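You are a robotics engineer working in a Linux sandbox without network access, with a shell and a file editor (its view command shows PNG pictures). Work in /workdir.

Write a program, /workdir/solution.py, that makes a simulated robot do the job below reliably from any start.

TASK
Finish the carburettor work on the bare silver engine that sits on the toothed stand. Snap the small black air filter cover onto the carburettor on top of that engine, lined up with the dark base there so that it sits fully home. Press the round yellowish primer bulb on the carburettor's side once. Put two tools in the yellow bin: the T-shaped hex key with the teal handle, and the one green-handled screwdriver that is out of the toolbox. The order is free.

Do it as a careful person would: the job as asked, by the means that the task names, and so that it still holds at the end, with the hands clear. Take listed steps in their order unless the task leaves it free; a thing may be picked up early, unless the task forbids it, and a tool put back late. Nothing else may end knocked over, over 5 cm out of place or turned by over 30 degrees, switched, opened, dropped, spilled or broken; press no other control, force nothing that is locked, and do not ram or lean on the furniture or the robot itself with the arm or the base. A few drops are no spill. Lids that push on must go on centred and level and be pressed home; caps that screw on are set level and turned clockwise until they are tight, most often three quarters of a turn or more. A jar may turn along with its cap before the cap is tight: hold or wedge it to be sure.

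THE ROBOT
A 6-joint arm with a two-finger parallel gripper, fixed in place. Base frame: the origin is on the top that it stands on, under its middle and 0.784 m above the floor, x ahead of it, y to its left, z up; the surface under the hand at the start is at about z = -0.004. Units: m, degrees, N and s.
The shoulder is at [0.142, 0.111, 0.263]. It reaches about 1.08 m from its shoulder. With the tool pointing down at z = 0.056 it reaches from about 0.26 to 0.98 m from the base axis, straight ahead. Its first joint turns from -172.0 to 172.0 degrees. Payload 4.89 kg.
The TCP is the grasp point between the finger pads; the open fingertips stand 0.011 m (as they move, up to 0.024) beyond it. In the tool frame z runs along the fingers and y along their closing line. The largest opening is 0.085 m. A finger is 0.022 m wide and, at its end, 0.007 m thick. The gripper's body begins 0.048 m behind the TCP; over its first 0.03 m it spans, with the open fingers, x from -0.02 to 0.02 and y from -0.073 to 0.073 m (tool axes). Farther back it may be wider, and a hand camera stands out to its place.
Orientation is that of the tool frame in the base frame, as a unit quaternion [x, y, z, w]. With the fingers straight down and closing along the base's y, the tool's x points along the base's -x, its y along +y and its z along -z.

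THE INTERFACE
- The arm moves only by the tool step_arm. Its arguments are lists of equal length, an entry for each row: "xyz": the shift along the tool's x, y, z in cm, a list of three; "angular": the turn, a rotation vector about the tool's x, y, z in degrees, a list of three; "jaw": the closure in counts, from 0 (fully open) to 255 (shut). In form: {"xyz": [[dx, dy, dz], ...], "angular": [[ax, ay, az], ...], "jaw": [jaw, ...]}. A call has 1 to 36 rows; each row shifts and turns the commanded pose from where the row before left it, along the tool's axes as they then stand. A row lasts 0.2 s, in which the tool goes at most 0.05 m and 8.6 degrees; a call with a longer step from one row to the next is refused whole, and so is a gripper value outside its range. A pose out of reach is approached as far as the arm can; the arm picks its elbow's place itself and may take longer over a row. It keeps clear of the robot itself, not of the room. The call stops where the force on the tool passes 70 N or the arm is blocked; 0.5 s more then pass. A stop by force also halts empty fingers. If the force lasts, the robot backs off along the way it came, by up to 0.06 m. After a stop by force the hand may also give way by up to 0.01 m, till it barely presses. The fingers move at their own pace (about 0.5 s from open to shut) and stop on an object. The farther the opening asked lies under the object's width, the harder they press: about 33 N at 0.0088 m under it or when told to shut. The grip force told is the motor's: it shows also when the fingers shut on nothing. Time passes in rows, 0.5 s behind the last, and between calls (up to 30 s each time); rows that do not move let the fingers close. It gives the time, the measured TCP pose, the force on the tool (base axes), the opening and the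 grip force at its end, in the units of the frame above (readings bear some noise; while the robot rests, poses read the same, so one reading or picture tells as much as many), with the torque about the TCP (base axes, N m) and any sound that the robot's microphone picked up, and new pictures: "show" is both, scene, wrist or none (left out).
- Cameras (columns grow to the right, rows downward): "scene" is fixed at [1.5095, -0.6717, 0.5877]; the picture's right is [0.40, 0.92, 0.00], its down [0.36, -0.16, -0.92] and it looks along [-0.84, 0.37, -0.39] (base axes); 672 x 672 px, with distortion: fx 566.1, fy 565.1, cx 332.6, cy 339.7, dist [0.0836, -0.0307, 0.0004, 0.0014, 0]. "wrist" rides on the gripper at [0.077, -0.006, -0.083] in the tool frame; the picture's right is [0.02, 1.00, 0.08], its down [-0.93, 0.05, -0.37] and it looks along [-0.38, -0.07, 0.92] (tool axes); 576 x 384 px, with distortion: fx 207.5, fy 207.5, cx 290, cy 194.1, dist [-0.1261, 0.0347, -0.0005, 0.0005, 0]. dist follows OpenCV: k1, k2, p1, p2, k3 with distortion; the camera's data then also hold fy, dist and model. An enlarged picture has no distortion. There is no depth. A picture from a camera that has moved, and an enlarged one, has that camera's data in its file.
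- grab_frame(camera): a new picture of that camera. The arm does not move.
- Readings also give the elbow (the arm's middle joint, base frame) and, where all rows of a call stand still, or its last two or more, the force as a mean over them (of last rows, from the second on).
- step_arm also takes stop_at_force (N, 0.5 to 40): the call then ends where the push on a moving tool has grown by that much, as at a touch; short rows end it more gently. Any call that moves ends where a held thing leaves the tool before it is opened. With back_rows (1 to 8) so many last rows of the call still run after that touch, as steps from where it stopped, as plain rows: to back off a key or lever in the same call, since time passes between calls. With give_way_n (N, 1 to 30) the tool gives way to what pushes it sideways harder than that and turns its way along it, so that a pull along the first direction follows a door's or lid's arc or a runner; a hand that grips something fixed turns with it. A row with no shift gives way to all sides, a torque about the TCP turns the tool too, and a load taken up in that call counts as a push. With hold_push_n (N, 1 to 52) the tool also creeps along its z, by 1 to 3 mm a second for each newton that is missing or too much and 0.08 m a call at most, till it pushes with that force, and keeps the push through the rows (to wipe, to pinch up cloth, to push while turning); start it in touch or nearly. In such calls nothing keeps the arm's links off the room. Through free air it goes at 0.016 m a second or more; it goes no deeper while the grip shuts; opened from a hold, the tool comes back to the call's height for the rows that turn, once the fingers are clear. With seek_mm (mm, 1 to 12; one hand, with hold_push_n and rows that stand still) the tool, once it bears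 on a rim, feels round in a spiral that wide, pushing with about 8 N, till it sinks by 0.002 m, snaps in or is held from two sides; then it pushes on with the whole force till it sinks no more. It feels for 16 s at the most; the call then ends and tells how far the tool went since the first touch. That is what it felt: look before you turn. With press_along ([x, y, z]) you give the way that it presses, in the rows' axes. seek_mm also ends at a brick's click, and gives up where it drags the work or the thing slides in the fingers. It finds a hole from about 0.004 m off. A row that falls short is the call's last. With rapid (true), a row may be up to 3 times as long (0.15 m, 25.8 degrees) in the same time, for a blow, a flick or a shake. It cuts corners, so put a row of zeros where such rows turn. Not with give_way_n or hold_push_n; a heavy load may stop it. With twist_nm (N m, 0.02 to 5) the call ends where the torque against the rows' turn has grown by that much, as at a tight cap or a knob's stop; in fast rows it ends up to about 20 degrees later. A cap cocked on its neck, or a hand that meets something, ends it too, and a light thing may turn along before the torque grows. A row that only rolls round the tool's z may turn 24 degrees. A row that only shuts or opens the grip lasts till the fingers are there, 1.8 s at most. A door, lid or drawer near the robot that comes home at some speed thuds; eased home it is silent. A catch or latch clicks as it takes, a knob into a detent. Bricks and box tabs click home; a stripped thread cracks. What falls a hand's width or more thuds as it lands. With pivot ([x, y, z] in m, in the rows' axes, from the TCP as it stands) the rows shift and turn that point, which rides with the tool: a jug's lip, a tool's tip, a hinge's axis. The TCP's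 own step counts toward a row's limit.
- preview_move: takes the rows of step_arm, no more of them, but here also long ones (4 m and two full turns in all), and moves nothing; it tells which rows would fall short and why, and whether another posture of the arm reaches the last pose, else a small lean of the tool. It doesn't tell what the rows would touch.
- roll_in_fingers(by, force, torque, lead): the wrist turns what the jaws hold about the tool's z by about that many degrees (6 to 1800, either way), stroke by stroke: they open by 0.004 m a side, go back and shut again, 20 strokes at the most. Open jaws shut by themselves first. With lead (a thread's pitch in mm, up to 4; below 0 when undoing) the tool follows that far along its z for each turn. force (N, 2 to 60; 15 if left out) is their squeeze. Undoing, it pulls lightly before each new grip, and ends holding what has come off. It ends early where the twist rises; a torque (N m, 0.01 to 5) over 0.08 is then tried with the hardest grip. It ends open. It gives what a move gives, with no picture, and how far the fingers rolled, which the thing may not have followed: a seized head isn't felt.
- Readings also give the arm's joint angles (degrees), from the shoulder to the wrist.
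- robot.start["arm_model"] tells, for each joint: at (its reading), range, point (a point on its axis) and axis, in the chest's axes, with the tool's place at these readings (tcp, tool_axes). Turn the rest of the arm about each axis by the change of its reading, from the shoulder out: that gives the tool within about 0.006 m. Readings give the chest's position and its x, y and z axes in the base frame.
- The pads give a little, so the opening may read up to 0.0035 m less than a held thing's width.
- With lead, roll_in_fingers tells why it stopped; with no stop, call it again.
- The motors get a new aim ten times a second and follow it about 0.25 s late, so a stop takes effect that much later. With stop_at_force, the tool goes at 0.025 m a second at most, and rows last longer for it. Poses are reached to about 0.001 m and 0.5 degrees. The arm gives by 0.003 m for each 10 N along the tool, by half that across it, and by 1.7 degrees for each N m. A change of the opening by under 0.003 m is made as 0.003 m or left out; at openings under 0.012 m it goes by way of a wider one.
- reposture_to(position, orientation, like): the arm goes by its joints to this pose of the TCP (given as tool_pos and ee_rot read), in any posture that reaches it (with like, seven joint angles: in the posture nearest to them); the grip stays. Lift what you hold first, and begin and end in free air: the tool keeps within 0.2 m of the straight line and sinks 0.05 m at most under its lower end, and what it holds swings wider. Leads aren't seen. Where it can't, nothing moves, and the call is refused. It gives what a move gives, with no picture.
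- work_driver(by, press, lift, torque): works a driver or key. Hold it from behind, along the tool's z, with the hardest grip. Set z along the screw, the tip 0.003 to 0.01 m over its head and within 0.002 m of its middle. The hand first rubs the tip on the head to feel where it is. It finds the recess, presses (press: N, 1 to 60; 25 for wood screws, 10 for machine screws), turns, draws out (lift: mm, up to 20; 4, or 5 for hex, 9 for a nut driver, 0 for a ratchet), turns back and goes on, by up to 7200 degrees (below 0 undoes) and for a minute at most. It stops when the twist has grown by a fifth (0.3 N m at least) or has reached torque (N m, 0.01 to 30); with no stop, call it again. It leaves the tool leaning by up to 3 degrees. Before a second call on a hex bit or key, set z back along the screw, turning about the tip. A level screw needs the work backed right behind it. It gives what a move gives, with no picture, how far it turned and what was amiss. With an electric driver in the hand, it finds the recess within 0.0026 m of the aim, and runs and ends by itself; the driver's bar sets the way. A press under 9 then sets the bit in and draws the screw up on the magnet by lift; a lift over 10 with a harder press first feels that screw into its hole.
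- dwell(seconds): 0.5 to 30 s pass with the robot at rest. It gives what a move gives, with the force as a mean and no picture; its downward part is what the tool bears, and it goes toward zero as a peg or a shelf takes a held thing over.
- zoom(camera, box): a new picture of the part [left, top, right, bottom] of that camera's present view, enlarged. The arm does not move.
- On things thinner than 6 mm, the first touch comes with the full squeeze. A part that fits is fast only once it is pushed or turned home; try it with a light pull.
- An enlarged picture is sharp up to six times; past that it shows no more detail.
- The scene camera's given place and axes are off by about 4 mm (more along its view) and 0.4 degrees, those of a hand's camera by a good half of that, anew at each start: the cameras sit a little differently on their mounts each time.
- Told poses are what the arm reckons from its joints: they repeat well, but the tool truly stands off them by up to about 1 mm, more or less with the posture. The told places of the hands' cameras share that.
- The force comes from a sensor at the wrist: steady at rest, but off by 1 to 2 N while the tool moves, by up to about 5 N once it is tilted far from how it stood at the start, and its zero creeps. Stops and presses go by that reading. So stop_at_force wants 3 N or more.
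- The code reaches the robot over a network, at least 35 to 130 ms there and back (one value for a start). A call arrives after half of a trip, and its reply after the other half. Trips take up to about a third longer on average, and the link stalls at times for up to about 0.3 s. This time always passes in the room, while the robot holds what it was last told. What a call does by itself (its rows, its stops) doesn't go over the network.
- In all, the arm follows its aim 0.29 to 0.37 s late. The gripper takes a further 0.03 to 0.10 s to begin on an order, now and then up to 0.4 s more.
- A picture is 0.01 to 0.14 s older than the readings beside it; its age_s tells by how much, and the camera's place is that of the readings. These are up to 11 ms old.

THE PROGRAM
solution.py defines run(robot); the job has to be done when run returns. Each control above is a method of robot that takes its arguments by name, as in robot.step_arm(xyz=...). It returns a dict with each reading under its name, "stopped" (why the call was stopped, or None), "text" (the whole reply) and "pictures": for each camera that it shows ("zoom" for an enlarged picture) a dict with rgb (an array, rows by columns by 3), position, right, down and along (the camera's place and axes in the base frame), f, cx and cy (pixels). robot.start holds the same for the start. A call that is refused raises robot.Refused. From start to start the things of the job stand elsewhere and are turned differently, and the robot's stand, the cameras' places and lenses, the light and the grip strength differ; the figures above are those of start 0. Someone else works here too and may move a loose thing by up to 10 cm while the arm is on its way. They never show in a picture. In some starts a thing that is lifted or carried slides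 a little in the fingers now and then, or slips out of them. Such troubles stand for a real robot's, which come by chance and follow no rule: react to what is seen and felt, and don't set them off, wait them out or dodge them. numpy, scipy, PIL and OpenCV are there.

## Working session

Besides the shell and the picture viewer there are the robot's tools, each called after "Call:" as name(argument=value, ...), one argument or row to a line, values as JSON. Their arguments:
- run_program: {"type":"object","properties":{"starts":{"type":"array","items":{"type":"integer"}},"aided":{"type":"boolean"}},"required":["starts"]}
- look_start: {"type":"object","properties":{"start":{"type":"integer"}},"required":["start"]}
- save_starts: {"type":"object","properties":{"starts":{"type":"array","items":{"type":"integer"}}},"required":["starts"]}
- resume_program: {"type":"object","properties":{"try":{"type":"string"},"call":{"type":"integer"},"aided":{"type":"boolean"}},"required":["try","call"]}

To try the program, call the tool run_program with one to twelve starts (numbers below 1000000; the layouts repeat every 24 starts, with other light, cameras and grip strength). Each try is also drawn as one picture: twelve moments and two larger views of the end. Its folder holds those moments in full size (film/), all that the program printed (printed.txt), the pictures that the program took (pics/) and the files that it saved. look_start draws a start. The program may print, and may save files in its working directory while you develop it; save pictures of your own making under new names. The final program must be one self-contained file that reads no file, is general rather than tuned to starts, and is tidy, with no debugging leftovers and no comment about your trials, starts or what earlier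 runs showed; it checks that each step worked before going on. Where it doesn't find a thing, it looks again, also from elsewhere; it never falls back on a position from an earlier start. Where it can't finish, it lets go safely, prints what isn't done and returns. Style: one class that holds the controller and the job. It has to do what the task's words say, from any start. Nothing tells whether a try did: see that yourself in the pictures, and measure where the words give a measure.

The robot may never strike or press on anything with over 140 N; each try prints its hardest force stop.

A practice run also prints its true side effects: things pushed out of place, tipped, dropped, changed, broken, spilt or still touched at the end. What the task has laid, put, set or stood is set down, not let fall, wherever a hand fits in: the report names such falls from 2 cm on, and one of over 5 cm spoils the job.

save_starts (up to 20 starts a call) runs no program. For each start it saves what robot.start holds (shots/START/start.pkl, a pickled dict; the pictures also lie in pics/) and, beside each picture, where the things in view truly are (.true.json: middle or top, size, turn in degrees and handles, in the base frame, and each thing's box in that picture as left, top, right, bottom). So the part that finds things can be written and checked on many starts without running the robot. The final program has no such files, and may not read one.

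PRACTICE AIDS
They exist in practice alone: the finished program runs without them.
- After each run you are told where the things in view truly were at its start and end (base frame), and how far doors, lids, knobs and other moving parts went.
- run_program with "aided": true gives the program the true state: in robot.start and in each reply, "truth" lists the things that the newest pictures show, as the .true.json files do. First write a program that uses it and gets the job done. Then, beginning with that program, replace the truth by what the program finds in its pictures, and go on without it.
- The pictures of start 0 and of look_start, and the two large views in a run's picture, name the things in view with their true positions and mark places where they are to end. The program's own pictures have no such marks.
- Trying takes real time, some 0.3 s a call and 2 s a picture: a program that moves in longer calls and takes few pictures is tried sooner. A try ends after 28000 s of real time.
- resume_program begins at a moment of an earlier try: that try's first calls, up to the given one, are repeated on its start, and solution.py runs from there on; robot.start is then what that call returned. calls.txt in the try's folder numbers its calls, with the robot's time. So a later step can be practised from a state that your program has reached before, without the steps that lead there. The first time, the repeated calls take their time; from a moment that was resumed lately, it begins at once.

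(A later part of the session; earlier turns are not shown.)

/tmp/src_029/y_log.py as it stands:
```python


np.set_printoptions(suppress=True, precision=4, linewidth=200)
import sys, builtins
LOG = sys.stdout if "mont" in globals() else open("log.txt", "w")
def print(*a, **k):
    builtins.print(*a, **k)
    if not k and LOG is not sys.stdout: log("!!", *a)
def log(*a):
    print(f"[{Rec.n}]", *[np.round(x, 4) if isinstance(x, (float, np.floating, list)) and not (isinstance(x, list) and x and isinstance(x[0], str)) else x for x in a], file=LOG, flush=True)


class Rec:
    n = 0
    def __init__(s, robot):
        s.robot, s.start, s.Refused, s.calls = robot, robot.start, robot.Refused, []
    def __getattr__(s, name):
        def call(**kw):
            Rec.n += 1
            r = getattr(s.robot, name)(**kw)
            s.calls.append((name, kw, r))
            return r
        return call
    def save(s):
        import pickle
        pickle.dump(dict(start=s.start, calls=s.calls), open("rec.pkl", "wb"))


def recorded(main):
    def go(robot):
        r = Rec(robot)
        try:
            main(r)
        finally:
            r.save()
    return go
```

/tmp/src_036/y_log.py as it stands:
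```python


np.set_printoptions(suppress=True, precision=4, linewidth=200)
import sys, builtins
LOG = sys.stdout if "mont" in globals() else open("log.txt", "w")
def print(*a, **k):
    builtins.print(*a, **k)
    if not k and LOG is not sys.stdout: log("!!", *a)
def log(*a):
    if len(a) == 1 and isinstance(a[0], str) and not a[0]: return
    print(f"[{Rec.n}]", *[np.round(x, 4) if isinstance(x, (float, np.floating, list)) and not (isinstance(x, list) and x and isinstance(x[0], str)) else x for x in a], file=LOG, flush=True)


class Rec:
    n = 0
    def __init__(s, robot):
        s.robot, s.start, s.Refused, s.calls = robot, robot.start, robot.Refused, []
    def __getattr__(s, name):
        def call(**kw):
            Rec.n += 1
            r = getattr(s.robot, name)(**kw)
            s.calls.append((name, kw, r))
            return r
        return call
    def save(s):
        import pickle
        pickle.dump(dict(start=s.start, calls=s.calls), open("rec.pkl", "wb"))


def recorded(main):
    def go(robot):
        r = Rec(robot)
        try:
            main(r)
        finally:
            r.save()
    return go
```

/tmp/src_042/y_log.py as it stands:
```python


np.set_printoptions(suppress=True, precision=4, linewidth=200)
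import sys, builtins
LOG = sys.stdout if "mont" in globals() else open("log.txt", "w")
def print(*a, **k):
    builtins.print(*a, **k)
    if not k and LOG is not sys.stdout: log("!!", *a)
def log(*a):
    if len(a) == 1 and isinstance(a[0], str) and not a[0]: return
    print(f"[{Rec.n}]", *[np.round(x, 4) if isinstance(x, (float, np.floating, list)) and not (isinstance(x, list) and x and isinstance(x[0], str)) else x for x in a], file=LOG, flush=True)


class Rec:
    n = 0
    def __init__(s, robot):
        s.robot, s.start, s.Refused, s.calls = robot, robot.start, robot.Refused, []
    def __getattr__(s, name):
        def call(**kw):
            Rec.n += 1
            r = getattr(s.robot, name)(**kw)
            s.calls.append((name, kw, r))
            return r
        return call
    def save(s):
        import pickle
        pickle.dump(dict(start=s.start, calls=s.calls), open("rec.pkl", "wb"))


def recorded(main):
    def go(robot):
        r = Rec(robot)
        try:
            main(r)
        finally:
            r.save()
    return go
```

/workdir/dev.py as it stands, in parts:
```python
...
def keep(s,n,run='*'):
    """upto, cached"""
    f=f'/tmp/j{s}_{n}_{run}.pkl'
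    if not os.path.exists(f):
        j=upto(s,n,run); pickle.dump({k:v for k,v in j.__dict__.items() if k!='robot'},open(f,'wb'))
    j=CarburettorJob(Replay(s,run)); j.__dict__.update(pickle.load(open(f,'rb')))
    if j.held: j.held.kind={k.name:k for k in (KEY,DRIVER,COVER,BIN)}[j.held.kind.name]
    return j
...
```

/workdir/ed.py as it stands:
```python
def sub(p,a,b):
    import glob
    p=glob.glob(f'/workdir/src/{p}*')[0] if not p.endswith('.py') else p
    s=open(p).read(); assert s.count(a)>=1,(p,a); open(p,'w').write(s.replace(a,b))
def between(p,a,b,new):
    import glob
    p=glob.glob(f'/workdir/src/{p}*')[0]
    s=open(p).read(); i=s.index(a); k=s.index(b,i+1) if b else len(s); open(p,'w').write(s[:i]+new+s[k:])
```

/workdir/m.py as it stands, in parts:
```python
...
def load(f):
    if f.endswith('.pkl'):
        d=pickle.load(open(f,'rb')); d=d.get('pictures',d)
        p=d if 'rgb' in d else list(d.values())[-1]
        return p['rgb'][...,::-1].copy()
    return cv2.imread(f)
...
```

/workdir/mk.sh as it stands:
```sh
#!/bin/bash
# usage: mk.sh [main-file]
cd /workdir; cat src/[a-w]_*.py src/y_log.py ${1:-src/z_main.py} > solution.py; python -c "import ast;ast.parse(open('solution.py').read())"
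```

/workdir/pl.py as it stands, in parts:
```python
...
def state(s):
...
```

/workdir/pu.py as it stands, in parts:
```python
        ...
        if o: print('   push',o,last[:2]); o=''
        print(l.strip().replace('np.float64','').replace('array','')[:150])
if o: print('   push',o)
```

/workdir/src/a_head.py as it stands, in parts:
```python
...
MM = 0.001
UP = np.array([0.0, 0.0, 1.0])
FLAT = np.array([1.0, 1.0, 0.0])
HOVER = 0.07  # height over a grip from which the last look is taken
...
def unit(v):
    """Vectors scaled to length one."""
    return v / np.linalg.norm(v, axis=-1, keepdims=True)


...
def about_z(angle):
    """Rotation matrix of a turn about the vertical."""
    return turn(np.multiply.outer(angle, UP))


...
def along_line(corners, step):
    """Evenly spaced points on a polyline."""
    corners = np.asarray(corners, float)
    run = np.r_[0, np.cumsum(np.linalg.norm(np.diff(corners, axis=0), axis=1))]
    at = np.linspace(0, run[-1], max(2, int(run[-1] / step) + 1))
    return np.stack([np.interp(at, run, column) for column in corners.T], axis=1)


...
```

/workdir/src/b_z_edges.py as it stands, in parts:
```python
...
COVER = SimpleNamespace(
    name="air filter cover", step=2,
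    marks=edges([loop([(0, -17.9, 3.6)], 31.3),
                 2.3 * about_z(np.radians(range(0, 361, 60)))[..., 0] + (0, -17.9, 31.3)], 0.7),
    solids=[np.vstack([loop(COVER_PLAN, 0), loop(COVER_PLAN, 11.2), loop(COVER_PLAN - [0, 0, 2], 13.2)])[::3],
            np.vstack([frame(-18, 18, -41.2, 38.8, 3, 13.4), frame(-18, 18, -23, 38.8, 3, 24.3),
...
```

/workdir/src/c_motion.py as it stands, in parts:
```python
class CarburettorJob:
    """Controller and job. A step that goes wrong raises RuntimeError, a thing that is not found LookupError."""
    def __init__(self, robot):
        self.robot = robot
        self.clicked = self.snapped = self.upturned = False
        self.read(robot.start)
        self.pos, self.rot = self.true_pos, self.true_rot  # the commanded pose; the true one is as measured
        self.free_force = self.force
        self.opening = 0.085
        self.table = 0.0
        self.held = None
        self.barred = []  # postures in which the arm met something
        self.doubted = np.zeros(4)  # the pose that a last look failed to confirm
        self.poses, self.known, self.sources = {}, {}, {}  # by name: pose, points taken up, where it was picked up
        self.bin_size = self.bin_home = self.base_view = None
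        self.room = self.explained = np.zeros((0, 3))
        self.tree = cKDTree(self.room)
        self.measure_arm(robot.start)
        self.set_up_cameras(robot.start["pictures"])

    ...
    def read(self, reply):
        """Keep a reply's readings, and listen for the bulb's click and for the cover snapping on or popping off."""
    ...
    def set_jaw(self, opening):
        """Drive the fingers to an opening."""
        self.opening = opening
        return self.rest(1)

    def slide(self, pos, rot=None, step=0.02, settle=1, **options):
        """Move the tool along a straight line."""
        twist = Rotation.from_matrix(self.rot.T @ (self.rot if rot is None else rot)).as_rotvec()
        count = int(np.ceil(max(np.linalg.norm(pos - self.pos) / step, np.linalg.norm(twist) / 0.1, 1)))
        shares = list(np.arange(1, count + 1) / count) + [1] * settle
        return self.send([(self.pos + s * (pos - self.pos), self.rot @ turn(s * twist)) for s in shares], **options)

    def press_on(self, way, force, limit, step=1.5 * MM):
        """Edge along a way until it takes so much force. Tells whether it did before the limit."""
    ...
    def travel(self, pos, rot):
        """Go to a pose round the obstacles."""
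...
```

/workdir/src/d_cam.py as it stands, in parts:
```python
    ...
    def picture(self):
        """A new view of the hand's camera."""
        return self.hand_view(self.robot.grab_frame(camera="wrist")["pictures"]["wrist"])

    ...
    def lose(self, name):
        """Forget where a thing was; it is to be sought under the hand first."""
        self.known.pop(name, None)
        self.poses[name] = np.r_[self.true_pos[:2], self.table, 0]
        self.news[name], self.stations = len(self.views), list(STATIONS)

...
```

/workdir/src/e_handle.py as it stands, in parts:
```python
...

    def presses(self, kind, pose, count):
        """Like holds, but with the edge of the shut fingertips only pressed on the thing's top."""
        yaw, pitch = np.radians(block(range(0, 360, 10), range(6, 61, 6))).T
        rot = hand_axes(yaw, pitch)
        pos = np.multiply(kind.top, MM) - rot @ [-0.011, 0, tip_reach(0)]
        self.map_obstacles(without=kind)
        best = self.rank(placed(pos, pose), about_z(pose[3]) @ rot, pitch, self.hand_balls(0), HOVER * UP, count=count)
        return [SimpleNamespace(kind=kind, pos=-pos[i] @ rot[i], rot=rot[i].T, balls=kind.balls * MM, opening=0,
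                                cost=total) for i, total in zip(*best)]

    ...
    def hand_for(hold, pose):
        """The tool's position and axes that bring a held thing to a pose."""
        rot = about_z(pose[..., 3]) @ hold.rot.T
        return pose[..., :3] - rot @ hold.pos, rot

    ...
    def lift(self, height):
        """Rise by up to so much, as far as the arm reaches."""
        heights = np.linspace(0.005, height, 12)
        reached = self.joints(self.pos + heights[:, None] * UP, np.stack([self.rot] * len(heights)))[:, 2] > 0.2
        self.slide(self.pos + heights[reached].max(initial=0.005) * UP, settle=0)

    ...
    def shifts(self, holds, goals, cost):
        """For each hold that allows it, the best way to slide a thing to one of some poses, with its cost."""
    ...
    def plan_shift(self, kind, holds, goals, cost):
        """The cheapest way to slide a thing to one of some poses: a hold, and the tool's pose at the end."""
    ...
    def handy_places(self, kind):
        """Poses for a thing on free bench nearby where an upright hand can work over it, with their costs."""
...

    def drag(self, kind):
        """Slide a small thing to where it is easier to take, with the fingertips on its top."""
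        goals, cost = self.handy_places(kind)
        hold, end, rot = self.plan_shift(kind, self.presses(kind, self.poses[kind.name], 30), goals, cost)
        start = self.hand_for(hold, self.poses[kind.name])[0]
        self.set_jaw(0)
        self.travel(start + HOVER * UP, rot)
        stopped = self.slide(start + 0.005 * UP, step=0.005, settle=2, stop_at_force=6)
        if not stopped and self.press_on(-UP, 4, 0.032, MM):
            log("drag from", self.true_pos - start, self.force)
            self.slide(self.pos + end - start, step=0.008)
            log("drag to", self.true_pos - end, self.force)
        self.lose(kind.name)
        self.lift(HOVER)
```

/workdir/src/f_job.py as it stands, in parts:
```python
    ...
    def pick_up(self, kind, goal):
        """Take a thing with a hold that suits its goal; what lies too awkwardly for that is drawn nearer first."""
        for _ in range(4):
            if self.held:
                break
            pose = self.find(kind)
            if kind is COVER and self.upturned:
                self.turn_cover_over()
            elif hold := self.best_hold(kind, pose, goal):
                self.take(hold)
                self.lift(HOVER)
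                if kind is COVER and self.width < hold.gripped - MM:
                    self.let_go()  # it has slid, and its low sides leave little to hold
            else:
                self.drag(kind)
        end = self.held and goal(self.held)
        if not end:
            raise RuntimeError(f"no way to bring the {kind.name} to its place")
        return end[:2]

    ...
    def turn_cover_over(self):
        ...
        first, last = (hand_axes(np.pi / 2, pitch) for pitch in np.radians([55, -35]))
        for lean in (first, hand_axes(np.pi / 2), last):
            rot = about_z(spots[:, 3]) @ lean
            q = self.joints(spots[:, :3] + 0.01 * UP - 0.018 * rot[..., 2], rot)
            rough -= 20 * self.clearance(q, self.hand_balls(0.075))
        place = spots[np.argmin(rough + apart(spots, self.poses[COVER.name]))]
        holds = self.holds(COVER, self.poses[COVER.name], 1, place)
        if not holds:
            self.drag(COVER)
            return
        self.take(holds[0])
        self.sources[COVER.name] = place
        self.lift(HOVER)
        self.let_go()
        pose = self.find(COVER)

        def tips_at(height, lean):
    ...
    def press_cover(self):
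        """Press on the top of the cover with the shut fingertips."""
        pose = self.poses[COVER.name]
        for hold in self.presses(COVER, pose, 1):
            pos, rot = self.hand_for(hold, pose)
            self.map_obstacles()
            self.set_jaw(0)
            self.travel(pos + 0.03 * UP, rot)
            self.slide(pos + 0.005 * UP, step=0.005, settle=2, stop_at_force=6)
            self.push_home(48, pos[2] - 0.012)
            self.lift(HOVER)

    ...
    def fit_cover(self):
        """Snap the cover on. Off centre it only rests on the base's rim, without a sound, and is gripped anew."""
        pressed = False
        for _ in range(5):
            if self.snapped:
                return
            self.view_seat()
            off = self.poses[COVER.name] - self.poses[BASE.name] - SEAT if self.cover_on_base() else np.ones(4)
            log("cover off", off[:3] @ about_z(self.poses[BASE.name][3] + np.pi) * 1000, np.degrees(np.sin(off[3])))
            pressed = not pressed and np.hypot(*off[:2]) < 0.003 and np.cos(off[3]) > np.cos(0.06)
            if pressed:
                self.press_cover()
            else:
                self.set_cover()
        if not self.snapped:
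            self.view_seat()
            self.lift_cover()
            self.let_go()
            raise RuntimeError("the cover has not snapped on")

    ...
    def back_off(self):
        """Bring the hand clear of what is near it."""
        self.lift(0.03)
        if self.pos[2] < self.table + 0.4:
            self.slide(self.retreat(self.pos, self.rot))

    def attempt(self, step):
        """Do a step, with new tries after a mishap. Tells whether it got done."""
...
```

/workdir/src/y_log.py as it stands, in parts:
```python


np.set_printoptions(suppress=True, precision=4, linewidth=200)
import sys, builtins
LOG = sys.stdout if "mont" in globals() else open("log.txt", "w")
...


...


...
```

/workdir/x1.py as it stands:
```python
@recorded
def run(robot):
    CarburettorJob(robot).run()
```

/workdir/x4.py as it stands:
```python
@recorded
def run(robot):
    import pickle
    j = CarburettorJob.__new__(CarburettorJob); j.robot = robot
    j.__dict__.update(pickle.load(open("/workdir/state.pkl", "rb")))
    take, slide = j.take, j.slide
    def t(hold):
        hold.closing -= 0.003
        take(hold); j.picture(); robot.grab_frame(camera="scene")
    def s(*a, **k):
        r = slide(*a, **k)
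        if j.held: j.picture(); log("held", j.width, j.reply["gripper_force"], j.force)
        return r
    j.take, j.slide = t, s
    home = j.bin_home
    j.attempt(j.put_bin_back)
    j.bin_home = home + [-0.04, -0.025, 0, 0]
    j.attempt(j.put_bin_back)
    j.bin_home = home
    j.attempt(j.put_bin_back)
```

View /workdir/v/a.png

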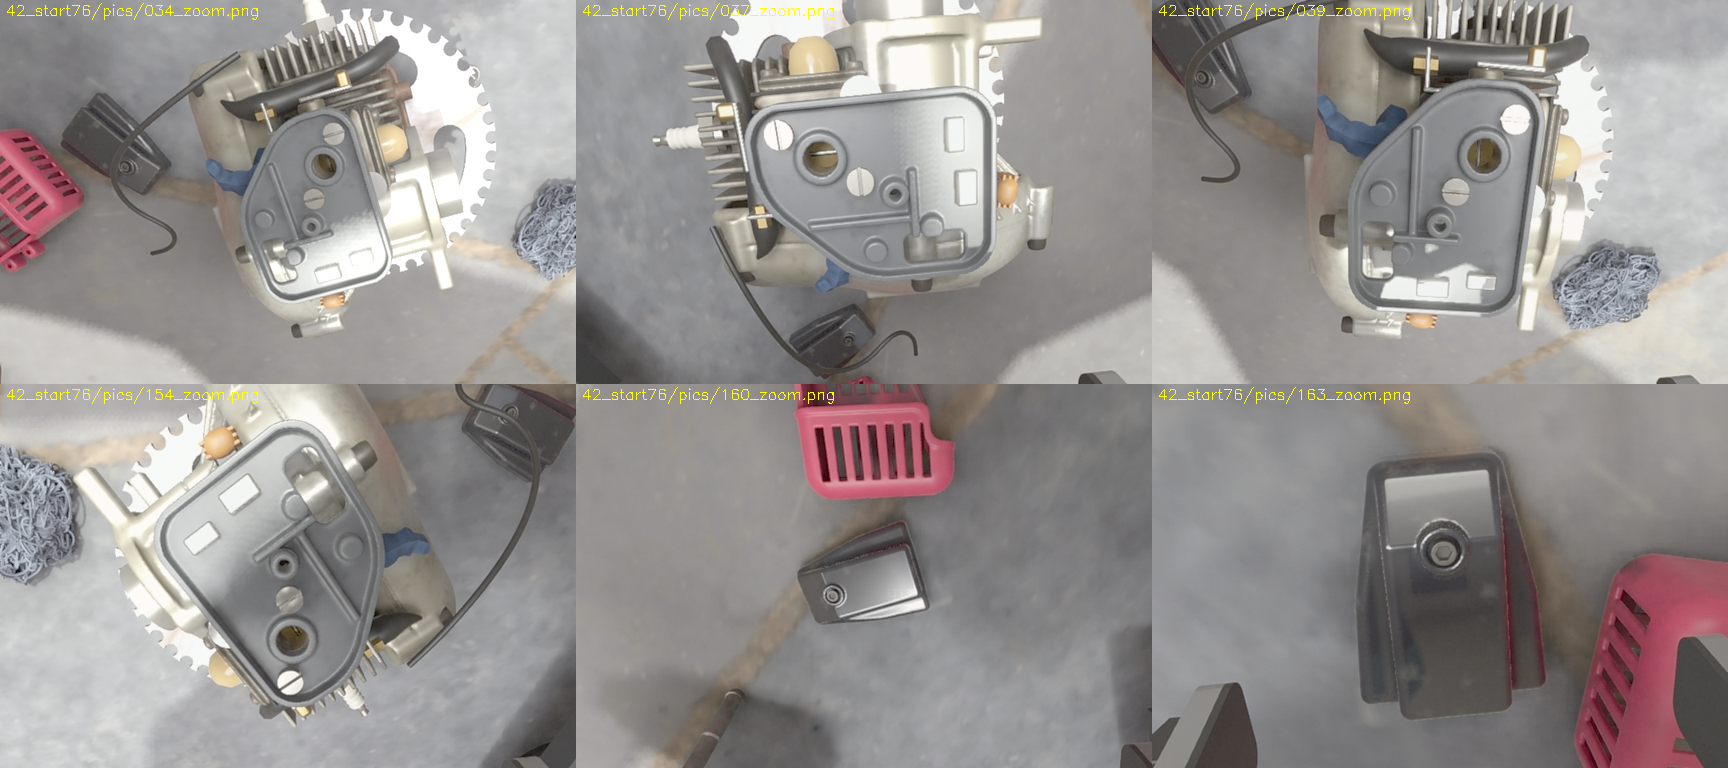

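```bash
cd /workdir && python - <<'EOF'
import pickle,numpy as np,cv2
d=pickle.load(open('runs/045_start119/rec.pkl','rb'))
ims=[]
for n in (188,210,211):
    r=d['calls'][n-1][2]; p=list(r['pictures'].values())[0]['rgb']; ims.append(cv2.resize((255*(np.array(p)/255)**0.6).astype(np.uint8)[...,::-1],(576,384)))
cv2.imwrite('v/a.png',np.hstack(ims))
for n in (219,220,334,335): r=d['calls'][n-1][2]; print(n,r['tool_pos'],r['ee_rot'],r['contact_force'],r['stopped'],r['clock'])
print(d['calls'][219][2]['text'][:600])
EOF
```

```text
219 [0.0104, -0.93, 0.0519] [0.968, -0.198, 0.152, 0.032] [0.0, -0.7, 6.8] None 463.7
220 [-0.0976, -0.8407, 0.0499] [0.968, -0.198, 0.152, 0.032] [-0.6, -1.5, 1.6] None 468.3
334 [0.012, -0.9327, 0.0519] [0.967, -0.199, 0.153, 0.035] [0.4, -1.2, 6.2] None 650.2
335 [-0.095, -0.8438, 0.0519] [0.967, -0.198, 0.154, 0.036] [0.9, -3.5, 6.3] None 654.8
clock: 468.3
tool_pos: [-0.0976, -0.8407, 0.0499]
ee_rot: [0.968, -0.198, 0.152, 0.032]
contact_force: [-0.6, -1.5, 1.6]
wrist_torque: [0.24, -0.01, 0.06]
width: 0.0
gripper_force: 28.5
joint angles: [-114.7, 63.3, 0.0, 52.8, 115.7, 72.1, 88.3]
elbow: [-0.0919, -0.3481, 0.4541]
joints allow a turn about the tool's z of: [80.0, -260.0]
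chest position: [-0.0001, -0.0, 0.263]
chest axes: [[1.0, 0.0, 0.0], [0.0, 1.0, 0.0], [0.0, 0.0, 1.0]]
```

View /workdir/v/a.png

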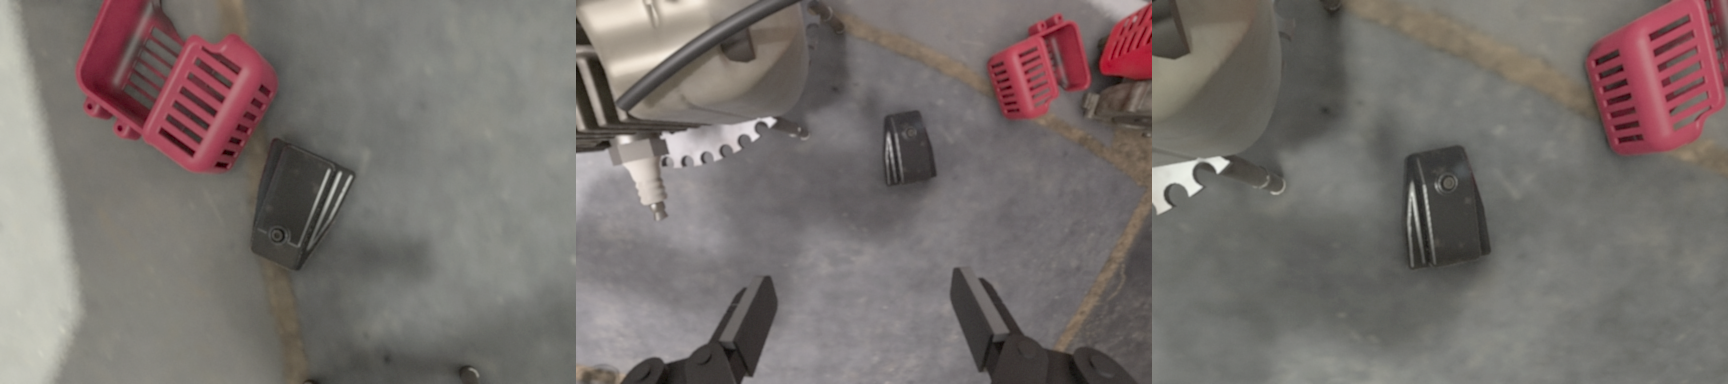

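```bash
cd /workdir && python - <<'EOF'
exec(open('dev.py').read())
j=keep(119,188,'045'); d={k:v for k,v in j.__dict__.items() if k!='robot'}; d['snagged']=False
pickle.dump(d,open('/workdir/state.pkl','wb'))
from ed import sub, between
sub('e_h','''    def presses(self, kind, pose, count):
        """Like holds, but with the edge of the shut fingertips only pressed on the thing's top."""''','''    def touches(self, kind, pose, count, point):
        """Like holds, but with only the edge of the shut fingertips at a point of the thing's frame (mm)."""''')
sub('e_h','pos = np.multiply(kind.top, MM) - rot @','pos = np.multiply(point, MM) - rot @')
sub('f_j','self.presses(COVER, pose, 1)','self.touches(COVER, pose, 1, COVER.top)')
between('e_h','    def drag(self, kind):',None,'''    def drag(self, start, rot, move):
        """Draw a small thing along with the fingertips on its top. Tells whether they stayed on it all the way."""
        self.travel(start + HOVER * UP, rot)
        stopped = self.slide(start + 0.005 * UP, step=0.005, settle=2, stop_at_force=6)
        if stopped or not self.press_on(-UP, 4, 0.032, MM):
            return False
        for piece in np.diff(along_line([start, start + move], 0.03), axis=0):
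            if self.slide(self.pos + piece, step=0.008, settle=2) or not self.press_on(-UP, 3, 0.003, MM):
                return False
        return True

    def shove(self, kind, move):
        """Push a small thing part of a way from behind. Tells whether there was room for the hand."""
        pose = self.poses[kind.name]
        way, move = unit(move) @ about_z(pose[3]), unit(move) * (min(np.linalg.norm(move), 0.08) + 0.025)
        behind = np.max((kind.top - kind.balls[:, :3]) @ way + kind.balls[:, 3]) + 30
        holds = self.touches(kind, pose, 30, kind.top * FLAT - behind * way + 4 * UP)
        for _, _, end, rot in self.shifts(holds, pose + np.r_[move, 0][None], np.zeros(1)):
            self.travel(end - move + HOVER * UP, rot)
            if not self.slide(end - move, step=0.005, stop_at_force=6):
                self.slide(end, step=0.005, stop_at_force=12)
            log("shoved", self.true_pos - end, self.force, rot[:, 2])
            return True
        return False

    def draw_nearer(self, kind):
        """Slide a small thing to where it is easier to take: by its top, or from behind if it has snagged that way."""
        pose = self.poses[kind.name]
        hold, end, rot = self.plan_shift(kind, self.touches(kind, pose, 30, kind.top), *self.handy_places(kind))
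        start = self.hand_for(hold, pose)[0]
        snagged, self.snagged = self.snagged, False
        self.set_jaw(0)
        if not (snagged and self.shove(kind, end - start)):
            self.snagged = not self.drag(start, rot, end - start)
            log("dragged", self.true_pos - end, self.force, self.snagged)
        self.lose(kind.name)
        self.lift(HOVER)

''')
sub('f_j','self.drag(kind)','self.draw_nearer(kind)'); sub('f_j','self.drag(COVER)','self.draw_nearer(COVER)')
sub('c_m','self.clicked = self.snapped = self.upturned = False','self.clicked = self.snapped = self.upturned = self.snagged = False')
sub('f_j','''        for _ in range(4):
            if self.held:''','''        for _ in range(5):
            if self.held:''')
open('x4.py','w').write('''@recorded
def run(robot):
    import pickle
    j = CarburettorJob.__new__(CarburettorJob); j.robot = robot
    j.__dict__.update(pickle.load(open("/workdir/state.pkl", "rb")))
    j.attempt(j.fit_cover); j.back_off(); j.picture()
''')
EOF
./mk.sh x4.py; tail -c 300 src/e_handle.py; grep -n "presses" src/*.py
```

```text
 self.snagged, False
        self.set_jaw(0)
        if not (snagged and self.shove(kind, end - start)):
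            self.snagged = not self.drag(start, rot, end - start)
            log("dragged", self.true_pos - end, self.force, self.snagged)
        self.lose(kind.name)
        self.lift(HOVER)
```

Call:
resume_program(
  try="045_start119",
  call=188,
  aided=true,
)

```text
start 119: the program ran to its end; ended at 608 s after 113 calls; force stops 0; side effects: none; picture: runs/046_start119/film.png
truly, at the start (base frame, m): carburettor middle [0.111, -0.767, 0.268], turned 94.0 degrees; primer bulb middle [0.095, -0.728, 0.264], slid to -0.0 (shut 0.0, open 0.006); four millimetre tee hex key middle [0.188, -0.262, 0.007], turned 65.0 degrees; parts bin middle [0.647, -0.835, 0.066], turned 89.0 degrees; short green screwdriver middle [0.379, -0.488, 0.007], turned 89.0 degrees; right carburettor screw middle [0.085, -0.752, 0.265], turned 94.0 degrees; throttle lever middle [0.073, -0.751, 0.264], turned to -0.0 degrees (shut 0.0, open 60.0); left carburettor screw middle [0.11, -0.767, 0.265], turned 94.0 degrees; choke lever middle [0.148, -0.768, 0.277], turned to 0.0 degrees (shut 0.0, open 40.0); intake block middle [0.098, -0.759, 0.239], turned 94.0 degrees; starter cup middle [0.135, -0.765, 0.2], turned to 0.0 degrees (shut 0.0, open 360.0); spark plug middle [0.027, -0.757, 0.188], turned 94.0 degrees; bare engine middle [0.12, -0.768, 0.204], turned 94.0 degrees; stop switch wire middle [0.09, -0.865, 0.21]; sprocket engine stand middle [0.109, -0.757, 0.068], turned 129.0 degrees; ignition lead middle [-0.059, -0.374, 0.129]
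truly, at the end (base frame, m): carburettor middle [0.11, -0.769, 0.268], turned 94.0 degrees; primer bulb middle [0.095, -0.73, 0.264], slid to -0.0 (shut 0.0, open 0.006); parts bin middle [0.645, -0.834, 0.066], turned 89.0 degrees; air filter cover middle [0.115, -0.773, 0.302], turned -87.0 degrees; choke lever middle [0.148, -0.769, 0.277], turned to 0.0 degrees (shut 0.0, open 40.0); intake block middle [0.097, -0.76, 0.239], turned 95.0 degrees; starter cup middle [0.134, -0.765, 0.2], turned to -0.0 degrees (shut 0.0, open 360.0); bare engine middle [0.119, -0.769, 0.204], turned 95.0 degrees; stop switch wire middle [0.092, -0.866, 0.21]; sprocket engine stand middle [0.109, -0.757, 0.068], turned 129.0 degrees
truly, parts that move: primer bulb slides from 0 (shut) to 6 (open) mm: -0 at the start, -0 to 6 on the way, -0 at the end; throttle lever turns from 0 (shut) to 60 (open) degrees: -0 at the start, -0 to -0 on the way, -0 at the end; choke lever turns from 0 (shut) to 40 (open) degrees: 0 at the start, 0 to 0 on the way, 0 at the end; starter cup turns from 0 (shut) to 360 (open) degrees: 0 at the start, 0 to 0 on the way, -0 at the end
Trying again: the air filter cover slipped out of the fingers.
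```

```bash
cd /workdir && grep -v "push\|base\|cover off" runs/046_start119/log.txt | sed 's/air filter cover/cov/;s/np.float64//;s/array//g' | cut -c1-120
```

```text
[8] cov [ 0.0778 -0.9843 -0.0004  2.1708] 1.1713 0.8884
[8] plan cov inf None
[8] shift cov 12 ((1.55), ([-0.1839,  0.1543,  0.    ]))
[25] dragged [ 0.1164 -0.0971 -0.0061] [-1.63 -2.9   2.61] True
[32] cov [ 0.0466 -0.9552 -0.0004  2.0033] 1.2097 0.8547
[32] plan cov inf None
[32] shift cov 12 ((0.95), ([-0.1905,  0.11  ,  0.    ]))
[48] dragged [ 0.1102 -0.0631 -0.0055] [-1.01 -1.87  2.09] True
[53] cov [ 0.015  -0.9399 -0.0004  1.9754] 1.0271 0.8277
[53] plan cov inf None
[53] shift cov 12 ((0.54), ([-0.1072,  0.09  ,  0.    ]))
[57] shoved [ 0.0007 -0.001  -0.0006] [-1.1 -3.1  2.6] [ 0.6632 -0.3353 -0.6691]
[62] cov [-0.05   -0.8898 -0.0004  2.2972] 1.1199 0.69
[62] plan cov 0.1249 ((0.12486295671904273), ([-0.    ,  0.008 ,  0.0193]), ([ 0., -0., -1.]))
[65] cov [-0.0511 -0.8897 -0.0004  2.3093] 1.0099 0.4461
[73] gripped cov 0.0624 [-0.44 -0.56  1.22] 35.8 [ 0.0005 -0.     -0.0001]
[74] !! Trying again: the cov slipped out of the fingers.
[84] cov [-0.067  -0.9043 -0.0004  2.0994] 1.2005 0.836
[84] plan cov 0.3 ((0.3), ([-0.    ,  0.001 ,  0.0196]), ([ 0., -0., -1.]))
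[86] cov [-0.0674 -0.9044 -0.0004  2.1184] 1.0914 0.9013
[94] gripped cov 0.0605 [-0.8 -0.9  0.9] 36.0 [0.0009 0.0004 0.0002]
```

```bash
cd /workdir && python - <<'EOF'
import pickle,numpy as np
d=pickle.load(open('runs/046_start119/rec.pkl','rb'))
for n in list(range(10,27))+list(range(34,49)):
    r=d['calls'][n-1][2]
    if 'tool_pos' in r: print(n,r['tool_pos'],r.get('mean force',r['contact_force']),[t['centre'] for t in r.get('truth') or [] if t['name']=='air filter cover'])
EOF
```

```text
10 [0.0157, -0.9319, 0.2381] [-1.6, -2.4, 2.5] [[0.078, -0.983, 0.012]]
11 [0.0661, -0.9827, 0.1179] [-1.87, -2.79, 2.64] [[0.078, -0.983, 0.012]]
12 [0.0651, -0.9819, 0.0528] [-1.62, -2.59, 2.4] [[0.078, -0.983, 0.012]]
13 [0.0652, -0.9818, 0.0518] [-1.5, -2.34, 2.12] [[0.078, -0.983, 0.012]]
14 [0.0652, -0.9819, 0.0508] [-1.59, -2.92, 2.57] [[0.078, -0.983, 0.012]]
15 [0.0652, -0.9818, 0.0497] [-1.62, -3.15, 2.6] [[0.078, -0.983, 0.012]]
16 [0.0652, -0.9817, 0.049] [-1.62, -2.68, 3.34] [[0.078, -0.983, 0.012]]
17 [0.0652, -0.9817, 0.049] [-1.32, -2.32, 5.26] [[0.078, -0.983, 0.012]]
18 [0.0651, -0.9817, 0.049] [-1.13, -1.3, 7.12] [[0.078, -0.983, 0.012]]
19 [0.0429, -0.9631, 0.0489] [-0.5, -4.12, 6.07] [[0.058, -0.967, 0.012]]
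20 [0.0202, -0.9442, 0.0488] [0.91, -4.96, 6.59] [[0.046, -0.956, 0.012]]
21 [-0.0041, -0.9243, 0.0464] [-1.73, -2.56, 2.28] [[0.046, -0.955, 0.012]]
22 [-0.0041, -0.924, 0.0451] [-1.66, -2.9, 1.97] [[0.046, -0.955, 0.012]]
23 [-0.0041, -0.924, 0.0443] [-1.45, -2.87, 2.17] [[0.046, -0.955, 0.012]]
24 [-0.004, -0.9241, 0.0431] [-1.6, -2.98, 2.53] [[0.046, -0.955, 0.012]]
25 [-0.0042, -0.924, 0.0422] [-1.63, -2.9, 2.61] [[0.046, -0.955, 0.012]]
26 [-0.004, -0.9243, 0.1126] [-1.0, -2.6, 1.5] [[0.046, -0.955, 0.012]]
34 [0.0428, -0.9564, 0.1211] [-1.13, -1.58, 2.43] [[0.046, -0.955, 0.012]]
35 [0.0428, -0.956, 0.056] [-1.07, -1.64, 1.83] [[0.046, -0.955, 0.012]]
36 [0.0428, -0.956, 0.0549] [-1.18, -0.94, 2.53] [[0.046, -0.955, 0.012]]
37 [0.0427, -0.9562, 0.0538] [-0.95, -1.35, 2.36] [[0.046, -0.955, 0.012]]
38 [0.0428, -0.9563, 0.0528] [-1.09, -1.52, 2.19] [[0.046, -0.955, 0.012]]
39 [0.0427, -0.9561, 0.0521] [-1.2, -1.6, 3.23] [[0.046, -0.955, 0.012]]
40 [0.0427, -0.9561, 0.052] [-0.85, -1.5, 5.07] [[0.046, -0.955, 0.012]]
41 [0.0427, -0.9561, 0.052] [-0.59, -0.8, 6.95] [[0.046, -0.955, 0.012]]
42 [0.0158, -0.9414, 0.052] [0.36, -2.87, 6.34] [[0.042, -0.953, 0.012]]
43 [-0.0114, -0.9259, 0.0521] [1.54, -2.96, 6.6] [[0.015, -0.939, 0.012]]
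44 [-0.0392, -0.909, 0.0501] [-0.56, -1.56, 1.99] [[0.015, -0.939, 0.012]]
45 [-0.0392, -0.9092, 0.0491] [-0.24, -1.84, 2.55] [[0.015, -0.939, 0.012]]
46 [-0.0393, -0.909, 0.0479] [-0.84, -1.54, 2.48] [[0.015, -0.939, 0.012]]
47 [-0.0393, -0.909, 0.0468] [-0.87, -1.5, 2.2] [[0.015, -0.939, 0.012]]
48 [-0.0393, -0.9091, 0.0459] [-1.01, -1.87, 2.09] [[0.015, -0.939, 0.012]]
```

```bash
cd /workdir && rm -f state.pkl && ./mk.sh x1.py && grep -v "check bin\|\] bin" runs/045_start118/log.txt | grep "yellow\|astray" | cut -c1-120
```

```text
[83] shift yellow bin 12 (np.float64(1.79), array([-0.2078,  0.12  ,  0.    ]))
[93] gripped yellow bin 0.012 [ 1.49 -1.65  0.59] 0.8 [-0.0001 -0.0005  0.0006]
[176] astray [-0.1772  0.112   0.     -0.032 ]
[176] shift yellow bin 12 (np.float64(1.36), array([ 0.1768, -0.1155,  0.    ]))
[185] gripped yellow bin 0.0099 [-0.64  0.44 -0.41] 5.8 [-0.0004  0.0001  0.0002]
[196] astray [-0.0234 -0.024   0.     -0.0351]
[202] astray [-0.023  -0.0235  0.     -0.0285]
[202] shift yellow bin 12 (np.float64(1.28), array([0.0212, 0.0224, 0.    ]))
[212] gripped yellow bin 0.0133 [1.25 1.11 0.48] 17.9 [-0.0003  0.0015  0.0002]
[223] astray [ 0.0026 -0.007   0.      0.0016]
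```

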